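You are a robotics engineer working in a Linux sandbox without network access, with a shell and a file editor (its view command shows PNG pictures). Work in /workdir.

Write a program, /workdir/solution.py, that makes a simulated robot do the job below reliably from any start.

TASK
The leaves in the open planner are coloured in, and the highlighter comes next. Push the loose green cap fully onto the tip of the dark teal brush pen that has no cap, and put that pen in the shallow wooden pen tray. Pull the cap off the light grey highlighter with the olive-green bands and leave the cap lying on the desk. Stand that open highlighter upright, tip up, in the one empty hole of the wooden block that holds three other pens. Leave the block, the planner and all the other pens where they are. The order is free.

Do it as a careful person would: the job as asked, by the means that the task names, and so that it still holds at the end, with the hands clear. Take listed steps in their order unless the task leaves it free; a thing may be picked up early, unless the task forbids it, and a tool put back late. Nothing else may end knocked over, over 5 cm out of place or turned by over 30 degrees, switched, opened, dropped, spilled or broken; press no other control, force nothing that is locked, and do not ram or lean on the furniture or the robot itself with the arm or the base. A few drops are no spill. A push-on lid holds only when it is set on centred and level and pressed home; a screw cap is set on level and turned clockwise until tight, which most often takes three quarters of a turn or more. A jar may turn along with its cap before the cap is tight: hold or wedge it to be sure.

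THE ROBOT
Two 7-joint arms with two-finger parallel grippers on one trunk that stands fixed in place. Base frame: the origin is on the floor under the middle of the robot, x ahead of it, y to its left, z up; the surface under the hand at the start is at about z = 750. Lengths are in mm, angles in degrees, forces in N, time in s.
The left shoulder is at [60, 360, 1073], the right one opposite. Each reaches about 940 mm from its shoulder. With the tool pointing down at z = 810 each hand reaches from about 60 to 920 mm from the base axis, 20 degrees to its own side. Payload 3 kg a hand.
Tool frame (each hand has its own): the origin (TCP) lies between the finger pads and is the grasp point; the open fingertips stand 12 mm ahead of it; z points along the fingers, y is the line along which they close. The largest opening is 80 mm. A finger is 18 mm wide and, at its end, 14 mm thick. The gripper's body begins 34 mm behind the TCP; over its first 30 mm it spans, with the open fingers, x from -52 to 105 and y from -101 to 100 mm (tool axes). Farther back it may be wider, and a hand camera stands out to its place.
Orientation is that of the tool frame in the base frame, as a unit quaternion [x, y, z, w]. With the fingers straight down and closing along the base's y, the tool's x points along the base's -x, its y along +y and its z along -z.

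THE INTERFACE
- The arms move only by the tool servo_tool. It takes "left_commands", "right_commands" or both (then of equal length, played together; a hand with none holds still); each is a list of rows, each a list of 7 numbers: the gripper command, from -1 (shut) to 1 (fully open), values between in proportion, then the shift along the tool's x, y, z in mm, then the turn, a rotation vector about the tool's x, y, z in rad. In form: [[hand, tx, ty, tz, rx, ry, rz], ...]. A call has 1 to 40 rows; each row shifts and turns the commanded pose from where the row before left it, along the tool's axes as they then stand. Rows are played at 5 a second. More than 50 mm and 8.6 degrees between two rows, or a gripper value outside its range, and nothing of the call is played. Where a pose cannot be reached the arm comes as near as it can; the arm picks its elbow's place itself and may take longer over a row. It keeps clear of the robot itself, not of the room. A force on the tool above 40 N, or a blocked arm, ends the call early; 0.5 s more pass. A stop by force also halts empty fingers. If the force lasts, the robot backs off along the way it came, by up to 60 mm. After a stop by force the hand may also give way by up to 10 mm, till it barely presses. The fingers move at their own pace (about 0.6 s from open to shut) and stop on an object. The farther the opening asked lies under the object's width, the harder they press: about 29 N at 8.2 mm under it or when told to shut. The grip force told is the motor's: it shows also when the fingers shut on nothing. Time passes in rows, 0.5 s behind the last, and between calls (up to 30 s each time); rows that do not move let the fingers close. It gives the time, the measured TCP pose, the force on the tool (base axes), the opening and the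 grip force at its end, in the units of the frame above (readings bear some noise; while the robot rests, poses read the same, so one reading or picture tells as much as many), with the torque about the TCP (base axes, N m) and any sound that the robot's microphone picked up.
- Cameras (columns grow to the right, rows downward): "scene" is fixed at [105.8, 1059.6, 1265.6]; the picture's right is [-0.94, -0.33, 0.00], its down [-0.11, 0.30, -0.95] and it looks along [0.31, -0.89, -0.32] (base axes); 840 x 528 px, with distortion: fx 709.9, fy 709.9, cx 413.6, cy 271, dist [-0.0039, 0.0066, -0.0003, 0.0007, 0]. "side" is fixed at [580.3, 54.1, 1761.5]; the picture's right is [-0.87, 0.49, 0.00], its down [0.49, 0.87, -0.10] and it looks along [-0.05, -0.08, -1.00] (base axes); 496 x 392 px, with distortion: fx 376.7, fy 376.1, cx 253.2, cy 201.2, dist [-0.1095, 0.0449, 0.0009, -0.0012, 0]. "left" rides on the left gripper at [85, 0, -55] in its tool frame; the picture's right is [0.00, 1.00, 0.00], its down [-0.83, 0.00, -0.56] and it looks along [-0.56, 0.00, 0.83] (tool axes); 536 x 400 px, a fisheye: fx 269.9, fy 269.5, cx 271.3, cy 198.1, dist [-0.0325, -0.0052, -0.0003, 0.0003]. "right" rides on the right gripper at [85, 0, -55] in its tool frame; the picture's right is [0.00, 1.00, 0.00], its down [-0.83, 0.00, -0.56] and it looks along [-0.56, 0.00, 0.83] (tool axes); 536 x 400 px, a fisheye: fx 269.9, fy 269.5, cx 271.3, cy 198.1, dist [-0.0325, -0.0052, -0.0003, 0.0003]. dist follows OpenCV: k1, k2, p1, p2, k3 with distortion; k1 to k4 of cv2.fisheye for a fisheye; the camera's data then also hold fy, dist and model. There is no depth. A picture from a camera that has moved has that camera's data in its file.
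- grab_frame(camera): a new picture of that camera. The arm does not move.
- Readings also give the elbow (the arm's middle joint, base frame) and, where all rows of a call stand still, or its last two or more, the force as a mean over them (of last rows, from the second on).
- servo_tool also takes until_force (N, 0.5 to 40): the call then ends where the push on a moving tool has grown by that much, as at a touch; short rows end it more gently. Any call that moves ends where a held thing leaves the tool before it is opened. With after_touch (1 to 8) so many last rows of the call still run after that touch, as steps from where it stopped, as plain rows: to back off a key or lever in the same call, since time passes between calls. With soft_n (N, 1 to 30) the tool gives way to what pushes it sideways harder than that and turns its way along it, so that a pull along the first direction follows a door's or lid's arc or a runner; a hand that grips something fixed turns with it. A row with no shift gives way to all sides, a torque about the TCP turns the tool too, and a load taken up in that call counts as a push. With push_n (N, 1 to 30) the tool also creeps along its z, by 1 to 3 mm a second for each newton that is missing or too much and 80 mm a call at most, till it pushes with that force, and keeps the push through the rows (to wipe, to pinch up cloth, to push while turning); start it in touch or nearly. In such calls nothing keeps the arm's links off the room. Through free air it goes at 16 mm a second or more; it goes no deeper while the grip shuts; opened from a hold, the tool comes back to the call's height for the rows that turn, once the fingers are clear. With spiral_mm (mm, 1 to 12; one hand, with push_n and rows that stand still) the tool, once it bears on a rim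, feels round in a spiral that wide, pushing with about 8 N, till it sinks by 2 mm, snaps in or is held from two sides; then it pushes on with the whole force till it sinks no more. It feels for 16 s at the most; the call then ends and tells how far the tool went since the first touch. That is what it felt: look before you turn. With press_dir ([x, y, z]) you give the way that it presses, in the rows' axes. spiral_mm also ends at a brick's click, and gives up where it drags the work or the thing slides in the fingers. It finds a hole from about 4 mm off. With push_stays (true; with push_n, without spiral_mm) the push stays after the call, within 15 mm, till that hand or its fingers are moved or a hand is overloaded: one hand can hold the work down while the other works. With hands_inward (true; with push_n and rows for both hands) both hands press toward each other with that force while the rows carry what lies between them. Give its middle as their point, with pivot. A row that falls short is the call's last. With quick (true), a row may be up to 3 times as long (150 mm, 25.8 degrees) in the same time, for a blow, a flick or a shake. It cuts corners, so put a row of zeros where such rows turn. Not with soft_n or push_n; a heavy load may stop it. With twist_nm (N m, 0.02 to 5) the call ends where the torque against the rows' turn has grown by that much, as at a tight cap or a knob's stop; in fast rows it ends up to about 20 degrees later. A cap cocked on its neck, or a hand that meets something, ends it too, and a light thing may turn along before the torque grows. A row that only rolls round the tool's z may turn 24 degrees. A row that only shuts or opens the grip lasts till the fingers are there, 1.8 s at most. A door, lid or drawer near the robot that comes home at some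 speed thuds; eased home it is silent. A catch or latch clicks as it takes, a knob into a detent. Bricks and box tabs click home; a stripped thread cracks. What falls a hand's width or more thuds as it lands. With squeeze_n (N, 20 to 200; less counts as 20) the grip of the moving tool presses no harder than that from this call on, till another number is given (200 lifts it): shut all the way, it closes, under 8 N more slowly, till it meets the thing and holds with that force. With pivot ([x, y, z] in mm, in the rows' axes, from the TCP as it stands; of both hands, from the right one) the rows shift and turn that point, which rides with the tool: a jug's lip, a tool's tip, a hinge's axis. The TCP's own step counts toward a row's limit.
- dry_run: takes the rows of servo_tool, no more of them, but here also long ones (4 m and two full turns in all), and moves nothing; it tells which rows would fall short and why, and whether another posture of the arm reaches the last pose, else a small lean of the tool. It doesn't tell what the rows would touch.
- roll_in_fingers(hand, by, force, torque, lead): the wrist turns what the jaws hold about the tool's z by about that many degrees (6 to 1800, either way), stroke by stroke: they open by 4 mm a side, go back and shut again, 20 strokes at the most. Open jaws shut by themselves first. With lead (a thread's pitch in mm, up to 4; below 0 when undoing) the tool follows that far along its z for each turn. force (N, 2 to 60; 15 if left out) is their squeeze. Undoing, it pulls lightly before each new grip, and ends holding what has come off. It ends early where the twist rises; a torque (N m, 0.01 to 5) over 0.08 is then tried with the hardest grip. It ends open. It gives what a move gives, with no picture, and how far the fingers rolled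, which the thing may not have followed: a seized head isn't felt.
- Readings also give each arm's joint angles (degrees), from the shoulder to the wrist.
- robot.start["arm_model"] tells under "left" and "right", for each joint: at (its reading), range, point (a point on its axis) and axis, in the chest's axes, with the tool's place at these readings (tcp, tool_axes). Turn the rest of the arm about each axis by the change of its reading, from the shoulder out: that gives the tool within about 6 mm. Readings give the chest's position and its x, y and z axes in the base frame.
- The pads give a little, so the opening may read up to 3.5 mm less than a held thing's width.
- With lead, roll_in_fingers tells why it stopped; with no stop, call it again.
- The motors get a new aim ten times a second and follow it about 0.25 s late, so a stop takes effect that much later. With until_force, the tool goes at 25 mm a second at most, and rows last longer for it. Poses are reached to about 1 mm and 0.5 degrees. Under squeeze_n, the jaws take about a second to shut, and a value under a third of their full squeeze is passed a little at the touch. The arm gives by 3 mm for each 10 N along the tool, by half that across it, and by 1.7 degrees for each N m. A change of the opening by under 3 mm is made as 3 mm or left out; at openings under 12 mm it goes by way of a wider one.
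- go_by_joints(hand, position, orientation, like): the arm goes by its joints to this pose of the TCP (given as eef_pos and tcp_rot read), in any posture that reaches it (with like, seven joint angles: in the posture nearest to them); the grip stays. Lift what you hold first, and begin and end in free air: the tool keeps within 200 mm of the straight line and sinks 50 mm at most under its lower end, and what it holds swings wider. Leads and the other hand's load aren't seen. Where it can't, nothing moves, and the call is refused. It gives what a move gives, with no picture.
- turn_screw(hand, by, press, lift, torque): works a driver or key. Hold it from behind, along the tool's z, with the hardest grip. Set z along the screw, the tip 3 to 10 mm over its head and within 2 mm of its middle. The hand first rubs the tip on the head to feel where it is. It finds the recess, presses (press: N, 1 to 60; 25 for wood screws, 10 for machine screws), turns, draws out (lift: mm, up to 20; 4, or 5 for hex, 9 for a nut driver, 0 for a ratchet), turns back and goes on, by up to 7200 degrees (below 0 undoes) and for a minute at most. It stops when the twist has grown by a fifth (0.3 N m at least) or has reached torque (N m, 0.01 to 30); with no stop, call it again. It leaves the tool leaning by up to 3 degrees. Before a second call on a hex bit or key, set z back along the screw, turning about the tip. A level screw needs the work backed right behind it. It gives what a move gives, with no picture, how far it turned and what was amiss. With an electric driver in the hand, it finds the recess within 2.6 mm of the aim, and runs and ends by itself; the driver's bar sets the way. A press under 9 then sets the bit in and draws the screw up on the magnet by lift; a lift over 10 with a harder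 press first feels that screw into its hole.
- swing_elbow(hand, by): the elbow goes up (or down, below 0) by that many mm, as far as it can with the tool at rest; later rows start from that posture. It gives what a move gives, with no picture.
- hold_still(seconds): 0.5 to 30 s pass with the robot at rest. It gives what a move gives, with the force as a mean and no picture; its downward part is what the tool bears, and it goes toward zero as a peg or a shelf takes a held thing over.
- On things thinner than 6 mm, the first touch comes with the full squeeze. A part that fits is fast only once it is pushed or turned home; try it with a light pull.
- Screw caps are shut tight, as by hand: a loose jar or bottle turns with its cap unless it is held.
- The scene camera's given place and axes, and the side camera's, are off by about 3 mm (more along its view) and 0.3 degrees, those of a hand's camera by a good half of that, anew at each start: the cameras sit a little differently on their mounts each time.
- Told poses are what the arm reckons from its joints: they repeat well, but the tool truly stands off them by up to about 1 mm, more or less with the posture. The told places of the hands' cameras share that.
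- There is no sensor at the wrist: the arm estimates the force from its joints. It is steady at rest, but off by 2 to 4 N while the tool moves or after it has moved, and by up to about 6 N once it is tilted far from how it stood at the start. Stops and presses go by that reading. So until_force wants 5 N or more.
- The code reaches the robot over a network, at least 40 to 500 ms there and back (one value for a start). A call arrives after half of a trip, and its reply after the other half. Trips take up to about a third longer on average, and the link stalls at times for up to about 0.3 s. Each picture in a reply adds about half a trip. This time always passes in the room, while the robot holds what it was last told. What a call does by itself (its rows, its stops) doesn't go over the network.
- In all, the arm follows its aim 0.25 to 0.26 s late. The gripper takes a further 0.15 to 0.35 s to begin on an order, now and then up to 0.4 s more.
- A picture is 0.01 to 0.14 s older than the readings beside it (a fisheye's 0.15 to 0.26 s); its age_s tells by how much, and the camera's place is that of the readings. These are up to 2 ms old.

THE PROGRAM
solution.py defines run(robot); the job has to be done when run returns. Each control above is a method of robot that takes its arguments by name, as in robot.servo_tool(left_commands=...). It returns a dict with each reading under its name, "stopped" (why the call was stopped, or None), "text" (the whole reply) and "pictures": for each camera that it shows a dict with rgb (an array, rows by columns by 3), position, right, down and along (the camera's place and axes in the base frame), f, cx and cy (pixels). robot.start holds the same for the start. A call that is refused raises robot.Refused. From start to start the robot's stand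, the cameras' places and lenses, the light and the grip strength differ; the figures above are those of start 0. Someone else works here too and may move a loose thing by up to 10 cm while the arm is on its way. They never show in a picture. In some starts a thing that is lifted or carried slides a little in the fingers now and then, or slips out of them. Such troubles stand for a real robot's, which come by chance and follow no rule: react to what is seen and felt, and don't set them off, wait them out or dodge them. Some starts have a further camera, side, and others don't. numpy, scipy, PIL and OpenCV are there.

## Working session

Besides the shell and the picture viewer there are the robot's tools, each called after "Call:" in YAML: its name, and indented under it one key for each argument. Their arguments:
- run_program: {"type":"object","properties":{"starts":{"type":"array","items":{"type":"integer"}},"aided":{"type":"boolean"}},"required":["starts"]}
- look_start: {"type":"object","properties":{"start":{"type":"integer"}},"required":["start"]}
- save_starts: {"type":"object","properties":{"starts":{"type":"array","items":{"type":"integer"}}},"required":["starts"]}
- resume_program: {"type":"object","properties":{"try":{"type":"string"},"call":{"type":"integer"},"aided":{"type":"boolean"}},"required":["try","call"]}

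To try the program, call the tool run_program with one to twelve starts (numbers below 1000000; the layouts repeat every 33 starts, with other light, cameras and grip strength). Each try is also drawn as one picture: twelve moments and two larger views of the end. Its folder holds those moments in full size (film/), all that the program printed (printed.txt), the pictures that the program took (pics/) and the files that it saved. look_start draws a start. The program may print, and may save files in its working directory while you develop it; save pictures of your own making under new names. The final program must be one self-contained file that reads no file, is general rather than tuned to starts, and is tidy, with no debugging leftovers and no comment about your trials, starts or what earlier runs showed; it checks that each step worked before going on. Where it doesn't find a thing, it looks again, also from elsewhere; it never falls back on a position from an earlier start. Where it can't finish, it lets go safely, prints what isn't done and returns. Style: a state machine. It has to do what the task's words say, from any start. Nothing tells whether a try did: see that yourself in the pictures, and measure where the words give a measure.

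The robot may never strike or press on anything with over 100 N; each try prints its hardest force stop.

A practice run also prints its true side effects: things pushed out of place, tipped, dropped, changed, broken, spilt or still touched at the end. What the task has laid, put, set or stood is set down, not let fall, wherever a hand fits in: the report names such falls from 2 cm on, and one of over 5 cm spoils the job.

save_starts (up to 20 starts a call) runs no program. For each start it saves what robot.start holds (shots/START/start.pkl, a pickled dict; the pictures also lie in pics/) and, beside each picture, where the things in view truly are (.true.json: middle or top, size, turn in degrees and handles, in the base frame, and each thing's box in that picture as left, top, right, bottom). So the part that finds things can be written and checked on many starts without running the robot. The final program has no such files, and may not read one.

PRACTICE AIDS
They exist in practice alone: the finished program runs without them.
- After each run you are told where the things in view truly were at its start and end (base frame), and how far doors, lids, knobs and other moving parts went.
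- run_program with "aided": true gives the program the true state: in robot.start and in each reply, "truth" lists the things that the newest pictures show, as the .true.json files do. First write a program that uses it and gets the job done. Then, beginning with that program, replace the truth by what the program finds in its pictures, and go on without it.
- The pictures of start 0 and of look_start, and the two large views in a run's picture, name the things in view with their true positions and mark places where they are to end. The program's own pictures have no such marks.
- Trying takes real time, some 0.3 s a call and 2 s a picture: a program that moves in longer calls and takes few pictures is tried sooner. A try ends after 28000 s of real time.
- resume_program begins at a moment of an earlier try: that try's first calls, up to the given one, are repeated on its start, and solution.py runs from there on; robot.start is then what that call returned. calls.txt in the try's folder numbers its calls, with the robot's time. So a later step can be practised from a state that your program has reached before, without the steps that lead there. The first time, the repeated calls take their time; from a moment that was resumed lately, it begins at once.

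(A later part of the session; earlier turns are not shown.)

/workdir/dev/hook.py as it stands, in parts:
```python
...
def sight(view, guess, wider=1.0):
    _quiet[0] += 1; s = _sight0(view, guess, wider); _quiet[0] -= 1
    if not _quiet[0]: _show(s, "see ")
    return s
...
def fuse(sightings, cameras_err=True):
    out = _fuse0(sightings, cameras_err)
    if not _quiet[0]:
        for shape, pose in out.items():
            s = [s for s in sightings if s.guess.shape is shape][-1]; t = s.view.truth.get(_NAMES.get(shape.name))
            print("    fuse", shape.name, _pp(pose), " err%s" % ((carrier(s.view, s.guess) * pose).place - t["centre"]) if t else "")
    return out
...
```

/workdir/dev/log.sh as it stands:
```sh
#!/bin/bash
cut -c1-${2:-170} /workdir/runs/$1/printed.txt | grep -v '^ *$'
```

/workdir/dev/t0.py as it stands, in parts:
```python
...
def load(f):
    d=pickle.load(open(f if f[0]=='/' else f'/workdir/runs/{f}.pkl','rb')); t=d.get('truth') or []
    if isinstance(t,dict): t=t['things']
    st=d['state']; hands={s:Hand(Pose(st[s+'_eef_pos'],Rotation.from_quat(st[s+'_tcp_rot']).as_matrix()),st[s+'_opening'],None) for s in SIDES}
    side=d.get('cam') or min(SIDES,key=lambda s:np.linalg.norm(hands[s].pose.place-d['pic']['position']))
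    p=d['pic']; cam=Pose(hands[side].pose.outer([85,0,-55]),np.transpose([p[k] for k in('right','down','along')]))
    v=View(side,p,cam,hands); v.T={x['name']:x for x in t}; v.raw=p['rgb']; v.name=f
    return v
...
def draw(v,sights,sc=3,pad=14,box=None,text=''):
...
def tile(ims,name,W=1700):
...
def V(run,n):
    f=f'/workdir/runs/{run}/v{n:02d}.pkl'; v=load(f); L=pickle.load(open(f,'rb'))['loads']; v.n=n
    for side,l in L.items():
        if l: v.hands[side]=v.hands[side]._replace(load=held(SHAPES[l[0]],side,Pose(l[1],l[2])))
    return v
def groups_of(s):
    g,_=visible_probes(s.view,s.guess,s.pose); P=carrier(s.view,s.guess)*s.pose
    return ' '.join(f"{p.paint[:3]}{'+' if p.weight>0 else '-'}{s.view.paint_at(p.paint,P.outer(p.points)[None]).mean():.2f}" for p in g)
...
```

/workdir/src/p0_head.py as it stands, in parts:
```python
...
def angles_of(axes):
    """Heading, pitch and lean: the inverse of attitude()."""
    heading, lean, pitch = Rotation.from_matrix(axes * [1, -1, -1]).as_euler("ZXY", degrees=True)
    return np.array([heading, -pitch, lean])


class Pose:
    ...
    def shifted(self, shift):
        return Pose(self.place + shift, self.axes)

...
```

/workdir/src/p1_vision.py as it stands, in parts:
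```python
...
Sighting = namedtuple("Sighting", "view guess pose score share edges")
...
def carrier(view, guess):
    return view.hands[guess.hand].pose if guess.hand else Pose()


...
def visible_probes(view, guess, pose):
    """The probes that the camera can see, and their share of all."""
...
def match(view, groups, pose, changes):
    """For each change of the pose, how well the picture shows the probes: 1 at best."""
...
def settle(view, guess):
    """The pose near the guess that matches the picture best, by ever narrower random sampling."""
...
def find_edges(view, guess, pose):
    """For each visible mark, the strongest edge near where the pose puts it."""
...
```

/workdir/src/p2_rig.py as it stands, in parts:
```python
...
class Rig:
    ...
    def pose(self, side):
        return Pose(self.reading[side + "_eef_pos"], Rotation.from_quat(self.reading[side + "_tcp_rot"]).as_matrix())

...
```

```bash
cd /workdir && for k in 25 27 28 29 30 31 32 34 35; do echo "== $k"; dev/log.sh 019_start$k 200 | sed -n '/STOW/,/FETCH/p' | grep -v scan | head -12; done; ls runs/019_start27; python3 - <<'E'
exec(open('/workdir/dev/t0.py').read())
for k in (27,28,31,29):
    v=V(f'019_start{k}',21)
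    for n,t in v.T.items():
        if 'tray' in n or 'sage' in n: print(k,n,t)
E
```

```text
== 25
148.6 c56 STOW
    see  v19r pen tray          0.81/0.9 [ 447.6 -151.7  749.2] az-180 el0
    see  v20r pen tray          0.83/0.7 [ 448.  -151.9  748.9] az-180 el-0
    see  v20r capped brush pen* 0.86/0.5 [-33.2  -1.5   7.7] az0 el-3 err[-2.5 -1.5 -1. ]
    fuse pen tray [ 448.7 -151.4  749.2] az-180 el0 
    fuse capped brush pen [-34.2  -1.    8.4] az0 el-3  err[-1.5 -1.  -1.7]
    171.8 c63 touch right True at [ 419.1 -221.4  767.7] off [0.  0.  8.2]
    175.4 c65 jaws right 22 22.2 0.1
    see  v21r capped brush pen  0.90/1.0 [ 453.1 -223.4  765. ] az-180 el-3 err[-2.9 -2.4  4. ]
179.9 c68 FETCH highlighter left
== 27
139.8 c56 STOW
    see  v19r pen tray          0.88/1.0 [ 448.5 -150.6  749.4] az0 el0
    see  v20r pen tray          0.86/0.7 [ 448.  -150.2  749.4] az0 el0
    see  v20r capped brush pen* 0.80/0.5 [-37.   -0.7   8.4] az0 el-1 err[ 3.8 -0.2 -0.8]
    fuse pen tray [ 447.1 -149.2  749.4] az-0 el0 
    fuse capped brush pen [-35.9   0.1   7.2] az0 el-1  err[2.7 0.6 0.3]
    160.9 c63 touch right True at [ 416.5 -220.   773.4] off [ 0.7  0.4 13.8]
    164.3 c65 jaws right 22 22.1 0.1
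    see  v21r capped brush pen  0.93/1.0 [ 445.9 -221.1  762.4] az-180 el-1 err[-4.1 -1.1 -2.6]
168.7 c68 FETCH highlighter left
== 28
138.5 c56 STOW
    see  v19r pen tray          0.87/1.0 [ 448.7 -151.8  747.1] az-0 el-0
    see  v20r pen tray          0.87/0.7 [ 449.5 -152.3  747.7] az-0 el-0
    see  v20r capped brush pen* 0.76/0.5 [-41.4  -2.5   8.2] az0 el-0 err[ 6.  -2.4 -2. ]
    fuse pen tray [ 448.4 -151.1  747.1] az0 el-0 
    fuse capped brush pen [-40.1  -1.2   8. ] az-0 el-0  err[ 4.7 -1.1 -1.8]
    159.0 c63 touch right True at [ 413.7 -221.3  772.9] off [ 0.4 -0.3 14.3]
    162.3 c65 jaws right 22 22.3 0.1
    see  v21r capped brush pen  0.96/1.0 [ 445.6 -223.4  759.7] az180 el-0 err[-3.4 -2.4 -6.3]
166.6 c68 FETCH highlighter left
== 29
136.2 c56 STOW
    see  v19r pen tray          0.88/1.0 [ 448.7 -148.6  745.8] az-180 el-0
    see  v20r pen tray          0.88/0.7 [ 450.3 -148.4  745.1] az-180 el-0
    see  v20r capped brush pen* 0.88/0.5 [-31.3   2.6   9.6] az0 el-3 err[-1.   2.3 -0.5]
    fuse pen tray [ 450.7 -149.5  745.8] az-180 el-0 
    fuse capped brush pen [-31.9   1.4   7.8] az-0 el-2  err[-0.5  1.1  1.3]
    156.6 c63 touch right True at [ 423.7 -221.8  769.3] off [ 0.   0.2 13. ]
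    159.8 c65 jaws right 22 22.1 0.0
    see  v21r capped brush pen  0.91/1.0 [ 455.2 -218.2  760.7] az-180 el-2 err[-1.8  1.8 -0.3]
164.1 c68 FETCH highlighter left
== 30
149.9 c56 STOW
    see  v19r pen tray          0.89/1.0 [ 450.4 -151.6  747.6] az180 el-0
    see  v20r pen tray          0.88/0.7 [ 451.5 -151.4  747.6] az180 el0
    see  v20r capped brush pen* 0.82/0.5 [-30.4  -1.3  11.5] az0 el-7 err[ 0.8 -0.7 -0.8]
    fuse pen tray [ 450.7 -150.6  747.6] az-180 el-0 
    fuse capped brush pen [-29.6  -0.3  11.1] az-0 el-7  err[ 0.   0.2 -0.4]
    173.1 c63 touch right True at [ 424.9 -221.2  769.1] off [-0.1  0.1 10.4]
    176.8 c65 jaws right 22 22.1 0.1
    see  v21r capped brush pen  0.91/1.0 [ 456.4 -224.5  763.2] az180 el-2 err[ 0.4 -1.5  2.2]
181.6 c68 FETCH highlighter left
== 31
131.2 c56 STOW
    see  v19r pen tray          0.89/1.0 [ 451.4 -151.8  749.9] az0 el0
    see  v20r pen tray          0.90/0.8 [ 450.5 -151.7  749.9] az0 el0
    see  v20r capped brush pen* 0.81/0.4 [-39.4  -1.4   8. ] az0 el-1 err[ 7.3 -1.3 -0.6]
    fuse pen tray [ 449.7 -151.   749.9] az-0 el0 
    fuse capped brush pen [-37.7  -0.9   8.4] az0 el-2  err[ 5.6 -0.8 -1. ]
    149.9 c63 touch right True at [ 416.3 -221.8  778.4] off [-0.2 -0.6 17.7]
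    153.0 c65 jaws right 22 22.2 0.0
    see  v21r capped brush pen  0.95/1.0 [ 448.4 -223.3  762.1] az-180 el-1 err[-1.6 -1.3 -2.9]
157.1 c68 FETCH highlighter left
== 32
130.4 c56 STOW
    see  v19r pen tray          0.87/0.9 [ 448.9 -149.1  747.6] az180 el-0
    see  v20r pen tray          0.89/0.7 [ 449.6 -150.   747.5] az180 el0
    see  v20r capped brush pen* 0.80/0.4 [-33.    0.4  14.3] az0 el-11 err[-1.5  0.4 -0.9]
    fuse pen tray [ 450.4 -150.9  747.6] az-180 el-0 
    fuse capped brush pen [-33.5  -0.2  13.4] az0 el-10  err[-1.2 -0.2  0.1]
    150.6 c63 touch right True at [ 419.8 -221.8  768.6] off [-0.   0.  10.2]
    153.7 c65 jaws right 22 22.2 0.0
    see  v21r capped brush pen  0.91/1.0 [ 455.3 -221.3  762.8] az180 el-2 err[-0.7 -0.3  1.8]
158.2 c68 FETCH highlighter left
== 34
126.1 c56 STOW
    see  v19r pen tray          0.89/1.0 [ 449.6 -199.2  750.5] az-180 el-0
    see  v20r pen tray          0.88/0.8 [ 449.3 -199.   749.8] az-180 el-0
    see  v20r capped brush pen* 0.77/0.4 [-33.9   1.7   6.1] az-0 el-3 err[1.9 2.  1.3]
    fuse pen tray [ 449.2 -199.8  750.5] az-180 el-0 
    fuse capped brush pen [-33.9   0.6   6.9] az-0 el-4  err[1.9 0.9 0.6]
    146.1 c63 touch right True at [ 419.6 -271.   767.9] off [-0.5  0.5  9. ]
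    148.8 c65 jaws right 22 22.1 0.1
    see  v21r capped brush pen  0.91/1.0 [ 449.2 -270.3  764. ] az-179 el-2 err[-2.8  0.7  4. ]
152.9 c68 FETCH highlighter left
== 35
148.4 c56 STOW
    see  v19r pen tray          0.89/0.9 [ 449.9 -147.9  751.7] az-180 el-0
    see  v20r pen tray          0.90/0.7 [ 449.2 -148.2  751.3] az-180 el-0
    see  v20r capped brush pen* 0.93/0.5 [-33.5   2.5   8.2] az0 el-0 err[-0.3  1.9 -2.2]
    fuse pen tray [ 449.8 -149.7  751.7] az180 el-0 
    fuse capped brush pen [-34.   1.   7.] az0 el-0  err[ 0.1  0.4 -1. ]
    172.0 c63 touch right True at [ 419.9 -221.6  767.9] off [-0.6  0.2  5.6]
    175.6 c65 jaws right 22 21.8 0.0
    see  v21r capped brush pen  0.90/1.0 [ 449.9 -216.8  766.3] az180 el-1 err[-4.1  2.2  5.3]
180.1 c68 FETCH highlighter left
calls.txt
film
film.png
pics
printed.txt
solution.py
v01.pkl
v02.pkl
v03.pkl
v04.pkl
v05.pkl
v06.pkl
v07.pkl
v08.pkl
v09.pkl
v10.pkl
v11.pkl
v12.pkl
v13.pkl
v14.pkl
v15.pkl
v16.pkl
v17.pkl
v18.pkl
v19.pkl
v20.pkl
v21.pkl
v22.pkl
v23.pkl
v24.pkl
v25.pkl
v26.pkl
v27.pkl
v28.pkl
v29.pkl
v30.pkl
v31.pkl
v32.pkl
v33.pkl
v34.pkl
v35.pkl
v36.pkl
v37.pkl
27 sage brush pen {'name': 'sage brush pen', 'centre': [450.0, -220.0, 765.0], 'size': [10.0, 10.0, 179.0], 'yaw': 92.0, 'tilt': 86, 'foot_top_z': [752.0, 778.0]}
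27 pen tray {'name': 'pen tray', 'centre': [450.0, -150.0, 758.0], 'size': [250.0, 208.0, 16.0], 'yaw': -90.0, 'tilt': 0, 'foot_top_z': [750.0, 766.0]}
27 sage pen cap {'name': 'sage pen cap', 'centre': [375.0, -221.0, 771.0], 'size': [14.0, 12.0, 48.0], 'yaw': 92.0, 'tilt': 86, 'foot_top_z': [761.0, 781.0]}
28 sage brush pen {'name': 'sage brush pen', 'centre': [449.0, -221.0, 766.0], 'size': [10.0, 10.0, 179.0], 'yaw': 92.0, 'tilt': 86, 'foot_top_z': [752.0, 779.0]}
28 pen tray {'name': 'pen tray', 'centre': [450.0, -150.0, 758.0], 'size': [250.0, 208.0, 16.0], 'yaw': -90.0, 'tilt': 0, 'foot_top_z': [750.0, 766.0]}
28 sage pen cap {'name': 'sage pen cap', 'centre': [374.0, -221.0, 771.0], 'size': [14.0, 12.0, 48.0], 'yaw': 92.0, 'tilt': 86, 'foot_top_z': [761.0, 781.0]}
31 sage brush pen {'name': 'sage brush pen', 'centre': [450.0, -222.0, 765.0], 'size': [10.0, 10.0, 179.0], 'yaw': 92.0, 'tilt': 86, 'foot_top_z': [752.0, 778.0]}
31 pen tray {'name': 'pen tray', 'centre': [450.0, -150.0, 758.0], 'size': [250.0, 208.0, 16.0], 'yaw': -90.0, 'tilt': 0, 'foot_top_z': [750.0, 766.0]}
31 sage pen cap {'name': 'sage pen cap', 'centre': [374.0, -222.0, 771.0], 'size': [14.0, 12.0, 48.0], 'yaw': 93.0, 'tilt': 86, 'foot_top_z': [760.0, 781.0]}
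29 sage brush pen {'name': 'sage brush pen', 'centre': [457.0, -220.0, 761.0], 'size': [10.0, 10.0, 179.0], 'yaw': 90.0, 'tilt': 90, 'foot_top_z': [753.0, 768.0]}
29 pen tray {'name': 'pen tray', 'centre': [450.0, -150.0, 758.0], 'size': [250.0, 208.0, 16.0], 'yaw': -90.0, 'tilt': 0, 'foot_top_z': [750.0, 766.0]}
29 sage pen cap {'name': 'sage pen cap', 'centre': [381.0, -220.0, 761.0], 'size': [14.0, 12.0, 48.0], 'yaw': 91.0, 'tilt': 90, 'foot_top_z': [752.0, 770.0]}
```

```bash
cd /workdir && python3 - <<'E'
exec(open('/workdir/dev/t0.py').read())
ims=[]
for k in (27,28,31,29):
    for n in (18,20):
        v=V(f'019_start{k}',n); l=v.hands['right'].load
        s=sight(v,l); print(k,n,l.pose.place,s.pose.place,round(s.score,2),groups_of(s))
        ims.append(draw(v,[s],sc=2,box=(200,60,340,330),text=f'{k}/{n}'))
tile(ims,'a',1200)
E
```

```text
27 18 [-33.64   0.39   6.43] [-36.22  -1.76   7.56] 0.82 tea-0.00 tea+1.00 tea-0.00 gre+0.85 gre-0.00 gre-0.47 edg+0.95
27 20 [-33.64   0.39   6.43] [-39.24  -1.75   8.07] 0.78 tea+1.00 tea-0.00 gre+0.80 gre-0.00 gre-0.34 edg+0.87
28 18 [-34.93  -0.81   7.45] [-35.93  -1.29  10.68] 0.86 tea+0.93 tea-0.00 tea+0.85 tea-0.00 gre+0.76 gre-0.00 gre-0.00 edg+0.91
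28 20 [-34.93  -0.81   7.45] [-35.25  -1.22   9.76] 0.9 tea+1.00 tea-0.00 tea+1.00 tea-0.00 gre+0.90 gre-0.00 gre-0.00 edg+0.85
31 18 [-33.22  -0.68   7.81] [-33.97  -0.11   9.94] 0.89 tea+1.00 tea-0.00 tea+0.89 tea-0.00 gre+0.86 gre-0.00 gre-0.00 edg+0.90
31 20 [-33.22  -0.68   7.81] [-39.95  -0.66   7.84] 0.81 tea+1.00 tea-0.00 gre+0.85 gre-0.00 gre-0.33 edg+0.89
29 18 [-32.12   0.91   7.23] [-31.46   1.34   9.64] 0.85 tea+1.00 tea-0.00 tea+0.81 tea-0.00 gre+0.68 gre-0.00 gre-0.00 edg+0.97
29 20 [-32.12   0.91   7.23] [-31.34   1.35   9.03] 0.91 tea-0.00 tea+1.00 tea-0.00 gre+0.90 gre-0.00 gre-0.00 edg+0.87
```

View /workdir/view/a.png

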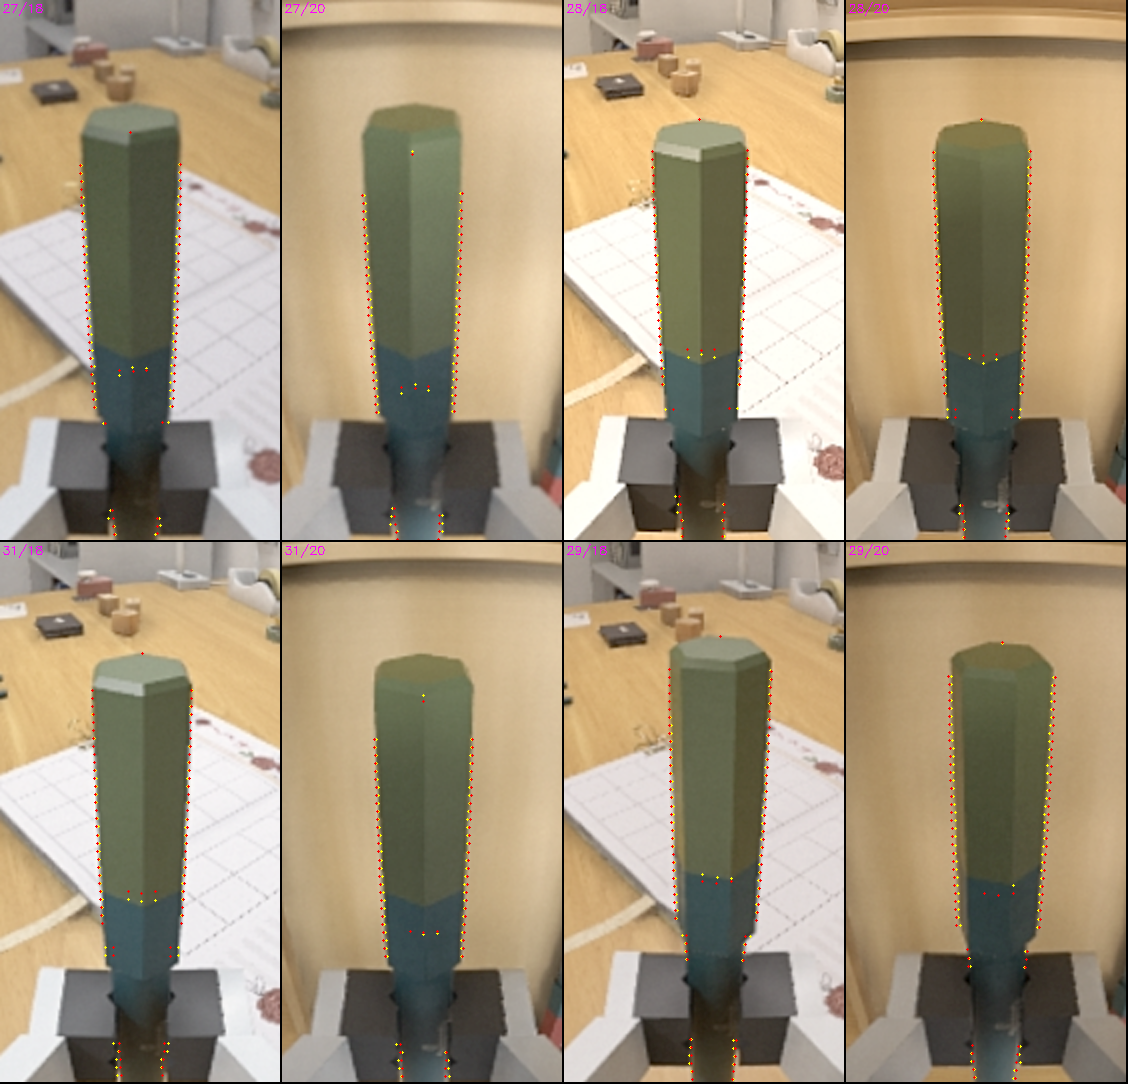

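```bash
cd /workdir && python3 - <<'E'
exec(open('/workdir/dev/t0.py').read())
for k,n in ((27,18),(27,20),(31,20),(28,20),(29,20)):
    v=V(f'019_start{k}',n); guess=v.hands['right'].load
    loose = guess._replace(slack=np.hypot(np.array(guess.slack), [1.5, 1.5, 1.0, 0, 0.2, 0.2]))
    pose=settle(v,loose); print(k,n,'guess',guess.pose.place,'settle',pose.place,angles_of(pose.axes@np.diag([1,-1,-1])) if 0 else pose.axes[:,0])
    for _ in range(2):
        near = loose._replace(pose=pose, slack=np.minimum(loose.slack, 3))
        e=find_edges(v, guess, pose)
        pose = fuse([Sighting(v, near, pose, 0, 0, e)], False)[guess.shape]
        print('    fuse',pose.place,pose.axes[:,0],'n',len(e.points),'endw',e.weights[~e.outward])
    for dx in (-6,-4,-2,0,2):
        p=guess.pose.shifted([dx,0,0]); g2=guess._replace(pose=p,slack=(0.01,1.7,1.8,0,3,0.5))
        p=settle(v,g2); groups,share=visible_probes(v,guess,p)
        print('   ',dx,p.place,match(v,groups,carrier(v,guess)*p,np.zeros((1,6))),groups_of(Sighting(v,guess,p,0,0,None)))
E
```

```text
27 18 guess [-33.64   0.39   6.43] settle [-33.9   -1.45   5.79] [ 1.   -0.    0.01]
    fuse [-37.14  -1.74   6.42] [ 1.    0.   -0.01] n 102 endw [0.33 0.33 0.33 0.32 0.29 0.3 ]
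    fuse [-36.22  -1.76   7.56] [ 1.    0.   -0.02] n 93 endw [0.61 0.61 0.61 0.08 0.06 0.07]
    -6 [-39.59  -1.44   8.34] [0.81] tea+0.69 tea+1.00 tea-0.00 gre+0.99 gre-0.00 gre-0.66 edg+0.93
    -4 [-37.57  -1.48   9.21] [0.86] tea+0.80 tea-0.00 tea+1.00 tea-0.00 gre+0.99 gre-0.00 gre-0.33 edg+0.87
    -2 [-35.59  -1.49   8.6 ] [0.91] tea+0.87 tea-0.00 tea+1.00 tea-0.00 gre+0.99 gre-0.00 gre-0.15 edg+0.90
    0 [-33.61  -1.4    7.56] [0.96] tea+0.99 tea-0.00 tea+1.00 tea-0.00 gre+1.00 gre-0.00 gre-0.00 edg+0.92
    2 [-31.64  -1.47   6.66] [0.94] tea+0.99 tea-0.00 tea+1.00 tea-0.00 gre+0.99 gre-0.00 gre-0.00 edg+0.89
27 20 guess [-33.64   0.39   6.43] settle [-35.46  -1.51   6.83] [ 1. -0.  0.]
    fuse [-36.17  -1.71   7.48] [ 1.    0.   -0.02] n 98 endw [0.24 0.24 0.24 0.31 0.32 0.39]
    fuse [-39.24  -1.75   8.07] [ 1.    0.   -0.03] n 98 endw [0.24 0.24 0.24 0.05 0.12 0.11]
    -6 [-39.6   -1.57   8.12] [0.92] tea+0.73 tea+1.00 tea-0.00 gre+0.99 gre-0.00 gre-0.00 edg+0.86
    -4 [-37.63  -1.47   6.71] [0.94] tea+0.93 tea-0.00 tea+1.00 tea-0.00 gre+0.98 gre-0.00 gre-0.00 edg+0.88
    -2 [-35.63  -1.52   6.87] [0.95] tea+1.00 tea-0.00 tea+1.00 tea-0.00 gre+0.99 gre-0.00 gre-0.00 edg+0.89
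    0 [-33.63  -1.61   6.79] [0.94] tea+1.00 tea-0.00 tea+1.00 tea-0.00 gre+0.99 gre-0.00 gre-0.00 edg+0.87
    2 [-31.66  -1.51   5.79] [0.92] tea+1.00 tea-0.00 tea+1.00 tea-0.00 gre+0.99 gre-0.00 gre-0.00 edg+0.82
31 20 guess [-33.22  -0.68   7.81] settle [-36.53  -0.58   6.69] [1. 0. 0.]
    fuse [-37.37  -0.64   7.34] [ 1.    0.   -0.02] n 99 endw [0.22 0.22 0.22 0.3  0.35 0.34]
    fuse [-39.95  -0.66   7.84] [ 1.    0.   -0.02] n 97 endw [0.22 0.22 0.22 0.04 0.08 0.08]
    -6 [-39.2   -0.65   8.41] [0.96] tea+1.00 tea+1.00 tea-0.00 gre+0.99 gre-0.00 gre-0.00 edg+0.90
    -4 [-37.24  -0.58   7.04] [0.95] tea+1.00 tea-0.00 tea+1.00 tea-0.00 gre+0.99 gre-0.00 gre-0.00 edg+0.89
    -2 [-35.23  -0.55   7.32] [0.94] tea+1.00 tea-0.00 tea+1.00 tea-0.00 gre+0.98 gre-0.00 gre-0.00 edg+0.87
    0 [-33.21  -0.48   8.03] [0.92] tea+1.00 tea-0.00 tea+1.00 tea-0.00 gre+0.98 gre-0.00 gre-0.00 edg+0.83
    2 [-31.2   -0.88   8.37] [0.84] tea+1.00 tea-0.00 gre+0.99 gre-0.00 gre-0.00 edg+0.73
28 20 guess [-34.93  -0.81   7.45] settle [-36.63  -1.34   8.26] [1. 0. 0.]
    fuse [-35.22  -1.22   8.96] [ 1.    0.   -0.01] n 99 endw [0.72 0.72 0.72 0.33 0.39 0.37]
    fuse [-35.25  -1.22   9.76] [ 1.    0.   -0.01] n 100 endw [0.75 0.75 0.75 0.33 0.39 0.37]
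    -6 [-40.91  -1.19   9.21] [0.94] tea+0.99 tea+1.00 tea-0.00 gre+0.93 gre-0.00 gre-0.00 edg+0.92
    -4 [-38.93  -1.13   7.77] [0.93] tea+1.00 tea+1.00 tea-0.00 gre+0.93 gre-0.00 gre-0.00 edg+0.89
    -2 [-36.93  -1.15   7.62] [0.92] tea+1.00 tea-0.00 tea+1.00 tea-0.00 gre+0.92 gre-0.00 gre-0.00 edg+0.88
    0 [-34.93  -1.29   7.67] [0.91] tea+1.00 tea-0.00 tea+1.00 tea-0.00 gre+0.90 gre-0.00 gre-0.00 edg+0.85
    2 [-32.92  -1.24   8.45] [0.85] tea-0.00 tea+1.00 tea-0.00 gre+0.93 gre-0.00 gre-0.00 edg+0.74
29 20 guess [-32.12   0.91   7.23] settle [-33.09   1.36   8.07] [ 1.    0.   -0.01]
    fuse [-31.35   1.36   8.37] [ 1.    0.   -0.04] n 104 endw [0.7  0.7  0.7  0.26 0.31 0.34]
    fuse [-31.34   1.35   9.03] [ 1.    0.   -0.05] n 106 endw [0.69 0.69 0.69 0.04 0.1  0.29]
    -6 [-38.07   1.54   9.23] [0.9] tea+0.63 tea-0.00 tea+1.00 tea-0.00 gre+0.95 gre-0.00 gre-0.00 edg+0.87
    -4 [-36.08   1.43   8.72] [0.93] tea+0.91 tea-0.00 tea+1.00 tea-0.00 gre+0.96 gre-0.00 gre-0.00 edg+0.88
    -2 [-34.08   1.32   8.71] [0.95] tea+0.92 tea-0.00 tea+1.00 tea-0.00 gre+0.96 gre-0.00 gre-0.00 edg+0.92
    0 [-32.1    1.38   8.09] [0.95] tea+0.94 tea-0.00 tea+1.00 tea-0.00 gre+0.95 gre-0.00 gre-0.00 edg+0.92
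    2 [-30.13   1.41   6.96] [0.91] tea+0.93 tea-0.00 tea+1.00 tea-0.00 gre+0.95 gre-0.00 gre-0.00 edg+0.84
```

```bash
cd /workdir && dev/log.sh 019_start9 170 | head -150
```

```text
  0.0 c0 SURVEY brush pen
    scan v01l brush pen         0.71/1.0 [ 487.1 -147.1  759.6] az-179 el-3 err[-330.9  -43.1   -7.4]
    scan v02r brush pen         0.78/1.0 [ 482.4 -147.3  743.7] az-180 el-4 err[-335.6  -43.3  -23.3]
    scan v02r brush pen         0.72/1.0 [ 819.4 -101.6  762.3] az89 el-1 err[ 1.4  2.4 -4.7]
    scan v03l brush pen         0.89/1.0 [ 820.3 -106.   765.4] az98 el8 err[ 2.3 -2.  -1.6]
    scan v03l brush pen         0.83/1.0 [ 826.1 -117.1  756.5] az-83 el-6 err[  8.1 -13.1 -10.5]
    scan v04r brush pen         0.92/1.0 [ 820.2 -102.6  762.2] az93 el0 err[ 2.2  1.4 -4.8]
    scan v04r brush pen         0.76/1.0 [ 821.6 -114.2  761. ] az-87 el1 err[  3.6 -10.2  -6. ]
    scan v03l green cap         0.97/1.0 [723.2  46.3 760. ] az61 el0 err[ 3.2 -1.7 -7. ]
    scan v04r green cap         0.94/1.0 [722.5  49.  761. ] az61 el-1 err[ 2.5  1.  -6. ]
    scan v01l highlighter       0.93/1.0 [468.1 100.  753.1] az180 el1 err[ 0.1 -0.  -2.9]
    scan v01l highlighter       0.68/1.0 [424.6  99.7 752.3] az1 el1 err[-43.4  -0.3  -3.7]
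    scan v02r highlighter       0.85/1.0 [469.5  92.9 759.5] az177 el-4 err[ 1.5 -7.1  3.5]
    scan v01l pen tray          0.81/1.0 [ 499.9 -149.7  748.7] az-0 el-0
    scan v02r pen tray          0.84/1.0 [ 501.5 -152.4  745.8] az-0 el-0
    scan v02r pen tray          0.84/1.0 [ 501.5 -152.4  745.8] az180 el0
    scan v01l wooden block      0.92/1.0 [570.9 217.2 749.4] az90 el-0
    scan v01l wooden block      0.79/1.0 [571.4 217.5 749.6] az-91 el-0
    scan v02r wooden block      0.74/1.0 [559.9 133.7 749.7] az75 el-0
    scan v03l wooden block      0.95/0.8 [572.2 218.  749.2] az90 el-0
  6.1 c6 FETCH brush pen right
    scan v05r brush pen         0.95/1.0 [ 816.4 -104.5  755.4] az98 el2 err[ -1.6  -0.5 -11.6]
    scan v05r brush pen         0.70/1.0 [ 474.8 -146.3  760.1] az-178 el-4 err[-343.2  -42.3   -6.9]
    see  v05r brush pen         0.95/1.0 [ 816.4 -104.5  755.5] az98 el3 err[ -1.6  -0.5 -11.5]
       DRY right hand would fall short: row 3, 4 (row 3: the arm is stretched; short by 4.0 mm and 0.0 degrees; no clear 
    see  v06r brush pen         0.91/1.0 [ 817.1 -109.   760.3] az98 el7 err[-0.9 -5.  -6.7]
    see  v07r brush pen         0.85/1.0 [ 817.2 -107.7  762.2] az98 el7 err[-0.8 -3.7 -4.8]
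     45.6 c17 touch right True at [812.9 -75.3 779.1] off [ 0.3 -0.8 11.6]
     47.5 c18 jaws right 0 9.1 30.4
    see  v08r brush pen*        0.94/0.5 [-32.5  -1.9  10. ] az0 el-1 err[-1.7 -3.  -1.9]
    fuse brush pen [-33.1  -0.4   9. ] az0 el-0  err[-0.1 -3.5 -0.9]
 49.4 c20 FETCH green cap left
    scan v09l green cap         0.97/1.0 [719.9  46.5 762.7] az60 el0 err[-0.1 -2.5 -4.3]
    see  v09l green cap         0.98/1.0 [719.9  46.5 762.7] az60 el0 err[-0.1 -2.5 -4.3]
    see  v10l green cap         0.98/1.0 [719.2  45.4 765.3] az60 el2 err[-0.8 -3.6 -1.7]
    see  v11l green cap         0.97/1.0 [719.3  45.5 765.8] az60 el3 err[-0.7 -3.5 -1.2]
     72.7 c30 touch left True at [722.   49.1 775.8] off [ 0.2 -0.8 11.1]
     74.6 c31 jaws left 0 11.9 31.3
    see  v12l green cap*        0.95/0.2 [-2.9  1.1  7.8] az-0 el-1 err[ 0.9 -0.9  0.2]
    fuse green cap [-3.5  0.2  7.2] az-0 el-1  err[-0.1 -1.   0.8]
 76.5 c33 MATE
    spot 0.0 [ 639. -130.  750.] az180 el0
    see  v13r brush pen*        0.97/0.6 [-32.1  -1.9   9.3] az0 el-2 err[-1.7  1.  -1.4]
    fuse brush pen [-32.9  -0.7   9.1] az0 el-1  err[-0.5  0.4 -2.3]
     93.8 c38 touch right True at [ 637.3 -139.   870.1] off [ 0.6 -0.7  8. ]
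        98.0 c40 STOP stopped in row 9 (left hand): the arm was blocked (hand on something outside); the commanded pose is now the measured one [[-3.3, -0.1, -1.4]]
Trouble while trying to set the green cap on the brush pen: stopped in row 9 (left hand): the arm was blocked (hand on something outside); the commanded pose is now the m
100.5 c40 RECOVER
109.5 c42 MATE
    spot 0.0 [ 639. -130.  750.] az180 el0
    see  v14r brush pen*        0.97/0.5 [-34.3  -1.9  10.1] az0 el-1 err[-1.8  1.7 -2.5]
    fuse brush pen [-33.4  -0.9   9.4] az0 el-1  err[-1.1  0.6 -1.6]
    119.0 c46 touch right True at [ 636.4 -138.5  871.7] off [-0.4  0.2  9.2]
       123.3 c48 STOP stopped in row 9 (left hand): the arm was blocked (hand on something outside); the commanded pose is now the measured one [[-4.0, -0.2, -0.4]]
Trouble while trying to set the green cap on the brush pen: stopped in row 9 (left hand): the arm was blocked (hand on something outside); the commanded pose is now the m
125.7 c48 RECOVER
134.7 c50 MATE
    spot 0.0 [ 639. -130.  750.] az180 el0
       heard: thud
       134.7 c51 STOP stopped in row 16 (left hand): the held thing left the tool; the commanded pose is now the measured one [[-4.5, -1.4, -0.1], [1.3, 1.4, -0.4]]
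Trouble while trying to set the green cap on the brush pen: the left hand has lost its load
138.6 c51 RECOVER
    140.5 c52 jaws left 13 12.9 0.0
144.4 c53 FETCH green cap left
    see  v15l green cap         0.06/1.0 [570.5 425.8 757.9] az71 el0 err[-26.5 121.8   1.9]
Trouble while trying to set the green cap on the brush pen: the green cap is not where it was
155.2 c56 RECOVER
163.1 c57 SURVEY green cap
    scan v18l green cap         0.71/1.0 [598.9 304.4 751. ] az-39 el-1 err[ 1.9  0.4 -5. ]
Trouble while trying to set the green cap on the brush pen: the green cap is nowhere to be seen
180.5 c69 RECOVER
193.8 c71 SURVEY green cap
Trouble while trying to set the green cap on the brush pen: the green cap is nowhere to be seen
209.1 c83 RECOVER
222.4 c85 SURVEY green cap
Trouble while trying to set the green cap on the brush pen: the green cap is nowhere to be seen
229.9 c91 RECOVER
241.1 c93 SURVEY green cap
    scan v38l green cap         0.73/1.0 [599.3 304.4 748.7] az-40 el-0 err[ 2.3  0.4 -7.3]
255.7 c105 FETCH green cap left
    scan v44l green cap         0.78/1.0 [595.9 304.2 754.7] az-40 el2 err[-1.1  0.2 -1.3]
    see  v44l green cap         0.79/1.0 [595.2 304.5 750.6] az-40 el1 err[-1.8  0.5 -5.4]
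Trouble while trying to set the green cap on the brush pen: the green cap is out of the left hand's reach
272.1 c108 RECOVER
283.1 c110 PUT_DOWN right
    spot 0.0 [ 633. -130.  750.] az180 el0
    see  v46r brush pen*        0.37/0.4 [-35.8  -1.9  12.7] az0 el-12 err[ 8.6 -1.1 15.3]
    see  v46r brush pen*        0.80/0.3 [-25.6   0.3  11.9] az-0 el-26 err[-1.3  1.2 18.2]
    fuse brush pen [-25.9  -0.7   9.9] az-0 el-25  err[-0.5  0.2 20.1]
    spot 178.2 [ 648. -130.  750.] az100 el0
    296.5 c116 touch right True at [ 651.9 -157.5  767.1] off [-0.2 -0.2 22. ]
    299.7 c118 jaws right 22 22.0 0.0
    scan v47r brush pen         0.87/1.0 [ 645.9 -114.4  752.2] az-80 el3 err[ 0.9  4.6 -2.8]
    scan v47r brush pen         0.72/1.0 [ 645.2 -110.4  758.4] az100 el3 err[0.2 8.6 3.4]
    see  v47r brush pen         0.70/1.0 [ 647.7 -124.4  763.2] az-80 el-1 err[ 2.7 -5.4  8.2]
304.5 c121 FETCH highlighter left
    scan v48l highlighter       0.94/1.0 [469.3 101.  753.7] az180 el1 err[ 1.3  1.  -2.3]
    scan v48l highlighter       0.67/1.0 [433.9 100.8 759.7] az-0 el-3 err[-34.1   0.8   3.7]
    see  v48l highlighter       0.94/1.0 [469.3 101.1 753.3] az180 el1 err[ 1.3  1.1 -2.7]
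    see  v49l highlighter       0.93/1.0 [469.8 100.6 755.2] az180 el0 err[ 1.8  0.6 -0.8]
    see  v50l highlighter       0.93/1.0 [469.8 100.8 755.4] az180 el0 err[ 1.8  0.8 -0.6]
    330.4 c131 touch left True at [452.3 101.1 762.5] off [0.5 0.1 7.5]
    332.3 c132 jaws left 0 10.1 30.9
    see  v51l highlighter*      0.93/0.5 [-17.5   1.1   7.2] az0 el0 err[ 1.5  1.4 -0.2]
    fuse highlighter [-17.6   0.2   7.4] az0 el0  err[ 1.6  0.5 -0.4]
334.2 c134 UNCAP
    spot 0.0 [678. -97. 750.] az180 el0
    see  v52l highlighter*      0.88/0.5 [-16.6   1.2   7.5] az-0 el-0 err[-1.2  0.3 -0.8]
    see  v53r highlighter*      0.74/0.8 [-18.6   2.8   4.2] az-0 el-0 err[-2.7  3.5 -2.8]
    fuse highlighter [-17.6   0.8   6.6] az-0 el-0  err[-0.7  1.2 -1.7]
    357.1 c141 jaws right 0 12.2 30.6
       heard: pop
    see  v54l highlighter*      0.44/0.4 [-22.2   1.2   4.7] az0 el0 err[-1.1  2.9 -6.2]
    see  v54l open highlighter* 0.87/0.5 [-16.9   1.2   7.7] az0 el-0 err[-1.2  0.  -0.9]
362.1 c144 LAY_CAP
    spot 0.0 [678. -97. 750.] az180 el0
       heard: thud
       372.0 c147 STOP stopped in row 19 (right hand): the held thing left the tool; the commanded pose is now the measured one [[-1.5, -0.7, -0.4]]
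Trouble while trying to lay the highlighter's cap on the desk: the right hand has lost its load
376.4 c147 RECOVER
       heard: thud
    378.1 c148 jaws right 13 12.9 0.0
380.4 c149 FETCH highlighter's cap right
    see  v55r highlighter's cap 0.03/1.0 [ 611.3 -302.9  760.1] az120 el0
Trouble while trying to lay the highlighter's cap on the desk: the highlighter's cap is not where it was
383.7 c151 RECOVER
387.3 c152 SURVEY highlighter's cap
    scan v56l highlighter's cap 0.79/1.0 [700.7 115.4 760.3] az154 el18
    scan v56l highlighter's cap 0.71/1.0 [696.1 119.4 765.1] az-26 el-17
405.5 c164 FETCH highlighter's cap right
       SHORT right hand out of reach, approached as far as the arm can: row 13 (row 13: joint 1 at its end (1 is at the shoulder); short by 13.0 mm and 1.0 degrees)
Trouble while trying to lay the highlighter's cap on the desk: an arm cannot go where it was sent
419.7 c166 RECOVER
423.8 c167 FETCH highlighter's cap right
    see  v64r highlighter's cap 0.02/1.0 [699.2 114.7 759.1] az153 el18
Trouble while trying to lay the highlighter's cap on the desk: the highlighter's cap is not where it was
430.4 c169 RECOVER
436.4 c170 SURVEY highlighter's cap
Trouble while trying to lay the highlighter's cap on the desk: the highlighter's cap is nowhere to be seen
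444.0 c176 RECOVER
455.7 c178 SURVEY highlighter's cap
Trouble while trying to lay the highlighter's cap on the desk: the highlighter's cap is nowhere to be seen
470.4 c190 RECOVER
484.0 c192 SURVEY highlighter's cap
    scan v77l highlighter's cap 0.82/1.0 [695.1 120.4 764.4] az155 el17
    scan v77l highlighter's cap 0.60/1.0 [695.7 127.7 763.8] az115 el16
499.2 c204 FETCH highlighter's cap right
       SHORT right hand out of reach, approached as far as the arm can: row 13 (row 13: joint 1 at its end (1 is at the shoulder); short by 18.0 mm and 1.0 degrees)
Trouble while trying to lay the highlighter's cap on the desk: an arm cannot go where it was sent
512.8 c206 RECOVER
```

View /workdir/runs/019_start9/film.png

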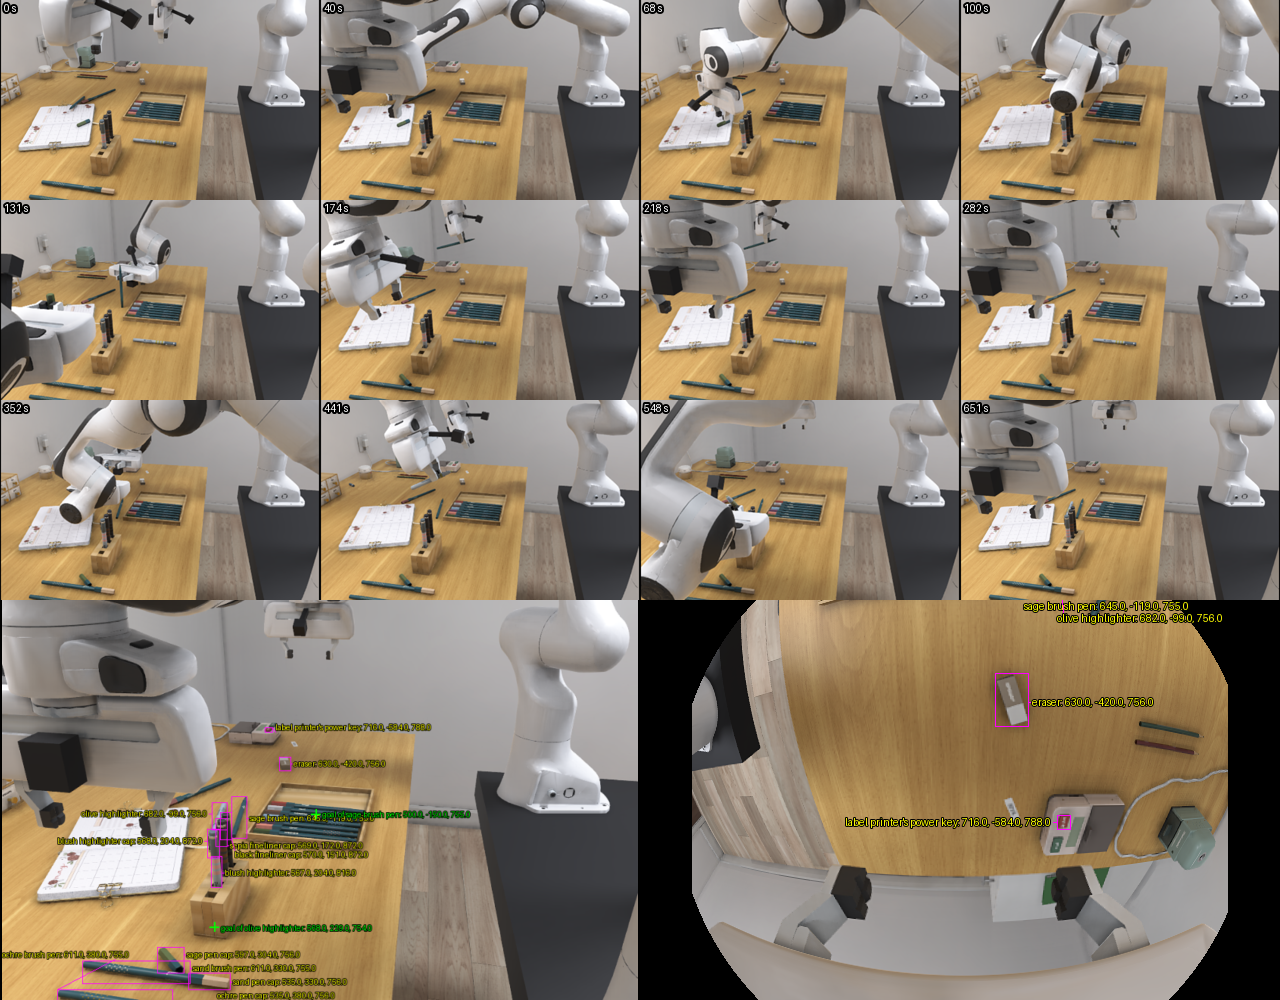

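```bash
cd /workdir && dev/log.sh 019_start9 150 | sed -n '150,260p'; ls dev; python3 - <<'E'
import pickle,glob
last={}
for f in sorted(glob.glob('/workdir/runs/019_start9/v*.pkl'),key=lambda f:int(f.split('/v')[-1][:-4])):
    d=pickle.load(open(f,'rb'))
    for t in d['truth']:
        if t['name'] in('olive highlighter cap','sage pen cap') or 'block' in t['name']:
            if last.get(t['name'])!=t['centre']: print(f[-7:],t['name'],t['centre'],t['yaw'],t['tilt']); last[t['name']]=t['centre']
E
```

```text
512.8 c206 RECOVER
516.9 c207 FETCH highlighter's cap right
    see  v85r highlighter's cap 0.05/1.0 [694.  120.5 763.6] az156 el16
Trouble while trying to lay the highlighter's cap on the desk: the highlighter's cap is not where it was
523.5 c209 RECOVER
529.6 c210 STAND
    scan v86r wooden block      0.96/1.0 [573.2 213.5 749.1] az90 el-0
    scan v86r wooden block      0.83/1.0 [573.5 213.8 749.3] az-90 el-0
    see  v86r wooden block      0.96/1.0 [573.4 213.6 748.9] az90 el-0
    see  v88r wooden block      0.45/1.0 [571.4 215.2 748.7] az93 el-0
    see  v87l open highlighter* 0.41/0.4 [-16.3   1.1   6. ] az-1 el-1 err[ -1.2   8.3 -19.2]
    see  v87l open highlighter* 0.62/0.3 [-29.6   1.3   4.4] az1 el-25 err[ -1.3  10.  -32.5]
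    see  v88r open highlighter* 0.14/0.7 [-19.2   1.3   6.2] az-0 el-1 err[ -1.3   8.1 -22.1]
    see  v88r open highlighter* 0.24/0.8 [-6.5  0.2  8.1] az0 el-28 err[-0.2  6.3 -9.4]
Trouble while trying to stand the highlighter in the block: the highlighter and the hole do not show
541.4 c216 RECOVER
    548.3 c217 MOVE ERR right [ 570. -432. 1020.] [2.6 0.2 2.3] 0.5 [41.6, -2.7, -49.1, 128.2, -3.0, 53.9, 84.0]
551.2 c218 STAND
    scan v89r wooden block      0.95/1.0 [571.6 189.8 748.8] az90 el0
    scan v89r wooden block      0.81/1.0 [571.  189.9 749.4] az-90 el-0
    see  v89r wooden block      0.43/1.0 [570.  213.1 748.8] az93 el-0
    see  v91r wooden block      0.92/1.0 [572.1 190.1 748.7] az90 el-0
    see  v90l open highlighter* 0.42/0.4 [-18.5   0.9   7.8] az-1 el-5 err[ -0.8   6.7 -21.7]
    see  v90l open highlighter* 0.69/0.3 [-10.7   0.6   5.6] az0 el-22 err[ -0.5   8.9 -13.9]
    see  v91r open highlighter* 0.13/0.7 [-18.4   2.2   3.9] az-0 el1 err[ -2.1  10.6 -21.5]
    see  v91r open highlighter* 0.27/0.7 [-17.3   1.4  10.6] az-0 el-26 err[ -1.2   3.8 -20.4]
    fuse wooden block [572.1 190.  748.8] az90 el0 
    fuse open highlighter [-10.8   0.8   6. ] az0 el-22  err[ -0.7   8.4 -13.9]
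Trouble while trying to stand the highlighter in the block: the highlighter has slid in the fingers
563.5 c224 RECOVER
573.3 c226 PUT_DOWN left
    spot 0.0 [ 684. -106.  750.] az180 el0
    see  v93l open highlighter* 0.42/0.3 [-9.8 -0.7  2.5] az2 el-28 err[15.  -1.  10.1]
    see  v93l open highlighter* 0.59/0.2 [-13.    0.1   4.9] az1 el-28 err[17.7 -0.1  7.1]
    spot 124.0 [ 684. -106.  750.] az100 el0
    589.7 c232 touch left True at [681.7 -93.9 769.4] off [ 0.7 -0.3 20.4]
    592.9 c234 jaws left 22 22.4 0.1
       SHORT left hand out of reach, approached as far as the arm can: row 9 (row 9: the arm is stretched; short by 4.0 mm and 3.0 degrees)
Trouble while trying to stand the highlighter in the block: an arm cannot go where it was sent
597.1 c236 RECOVER
603.4 c237 FETCH open highlighter left
       SHORT left hand out of reach, approached as far as the arm can: row 24 (row 24: the arm is stretched; short by 13.0 mm and 4.0 degrees)
Trouble while trying to stand the highlighter in the block: an arm cannot go where it was sent
609.0 c238 RECOVER
615.2 c239 FETCH open highlighter left
       SHORT left hand out of reach, approached as far as the arm can: row 24 (row 24: the arm is stretched; short by 18.0 mm and 5.0 degrees)
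Trouble while trying to stand the highlighter in the block: an arm cannot go where it was sent
620.8 c240 RECOVER
627.1 c241 FETCH open highlighter left
       SHORT left hand out of reach, approached as far as the arm can: row 24 (row 24: the arm is stretched; short by 13.0 mm and 4.0 degrees)
Trouble while trying to stand the highlighter in the block: an arm cannot go where it was sent
632.7 c242 RECOVER
639.0 c243 FETCH open highlighter left
       SHORT left hand out of reach, approached as far as the arm can: row 24 (row 24: the arm is stretched; short by 19.0 mm and 6.0 degrees)
Trouble while trying to stand the highlighter in the block: an arm cannot go where it was sent
644.5 c244 RECOVER
650.5 c245 WITHDRAW
Not done: set the green cap on the brush pen
Not done: push the green cap home
Not done: lay the brush pen in the tray
Not done: lay the highlighter's cap on the desk
Not done: stand the highlighter in the block
END 650.5 c245 {'mate': 8, 'uncap': 1, 'lay_cap': 8, 'stand': 8} ['uncap', 'withdraw']
b1.py
build.sh
c1.py
camcheck.py
ex1.py
ex2.py
ex3.py
ex4.py
ex5.py
ex6.py
fing.py
hook.py
k1.py
kin.py
lib0.py
lib1.py
log.sh
mock.py
mos.py
patch.py
q1.py
sheet.py
sum.py
t0.py
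t1.py
t10.py
t11.py
t12.py
t13.py
t14.py
t15.py
t16.py
t2.py
t3.py
t4.py
t5.py
t6.py
t7.py
t8.py
t9.py
tab.py
tab2.py
v0.py
x_creep.py
x_rig.py
x_stuck.py
v03.pkl sage pen cap [720.0, 48.0, 767.0] 151.0 90
v08.pkl sage pen cap [720.0, 49.0, 767.0] 151.0 90
v12.pkl sage pen cap [719.0, 46.0, 812.0] 151.0 90
v13.pkl sage pen cap [570.0, 423.0, 1017.0] 31.0 2
v14.pkl sage pen cap [570.0, 423.0, 1018.0] 31.0 2
v15.pkl sage pen cap [597.0, 304.0, 756.0] 51.0 91
v16.pkl olive highlighter cap [412.0, 101.0, 756.0] -90.0 90
v51.pkl olive highlighter cap [412.0, 102.0, 800.0] -90.0 90
v52.pkl olive highlighter cap [677.0, -98.0, 916.0] 0.0 0
v54.pkl olive highlighter cap [677.0, -98.0, 960.0] 0.0 0
```

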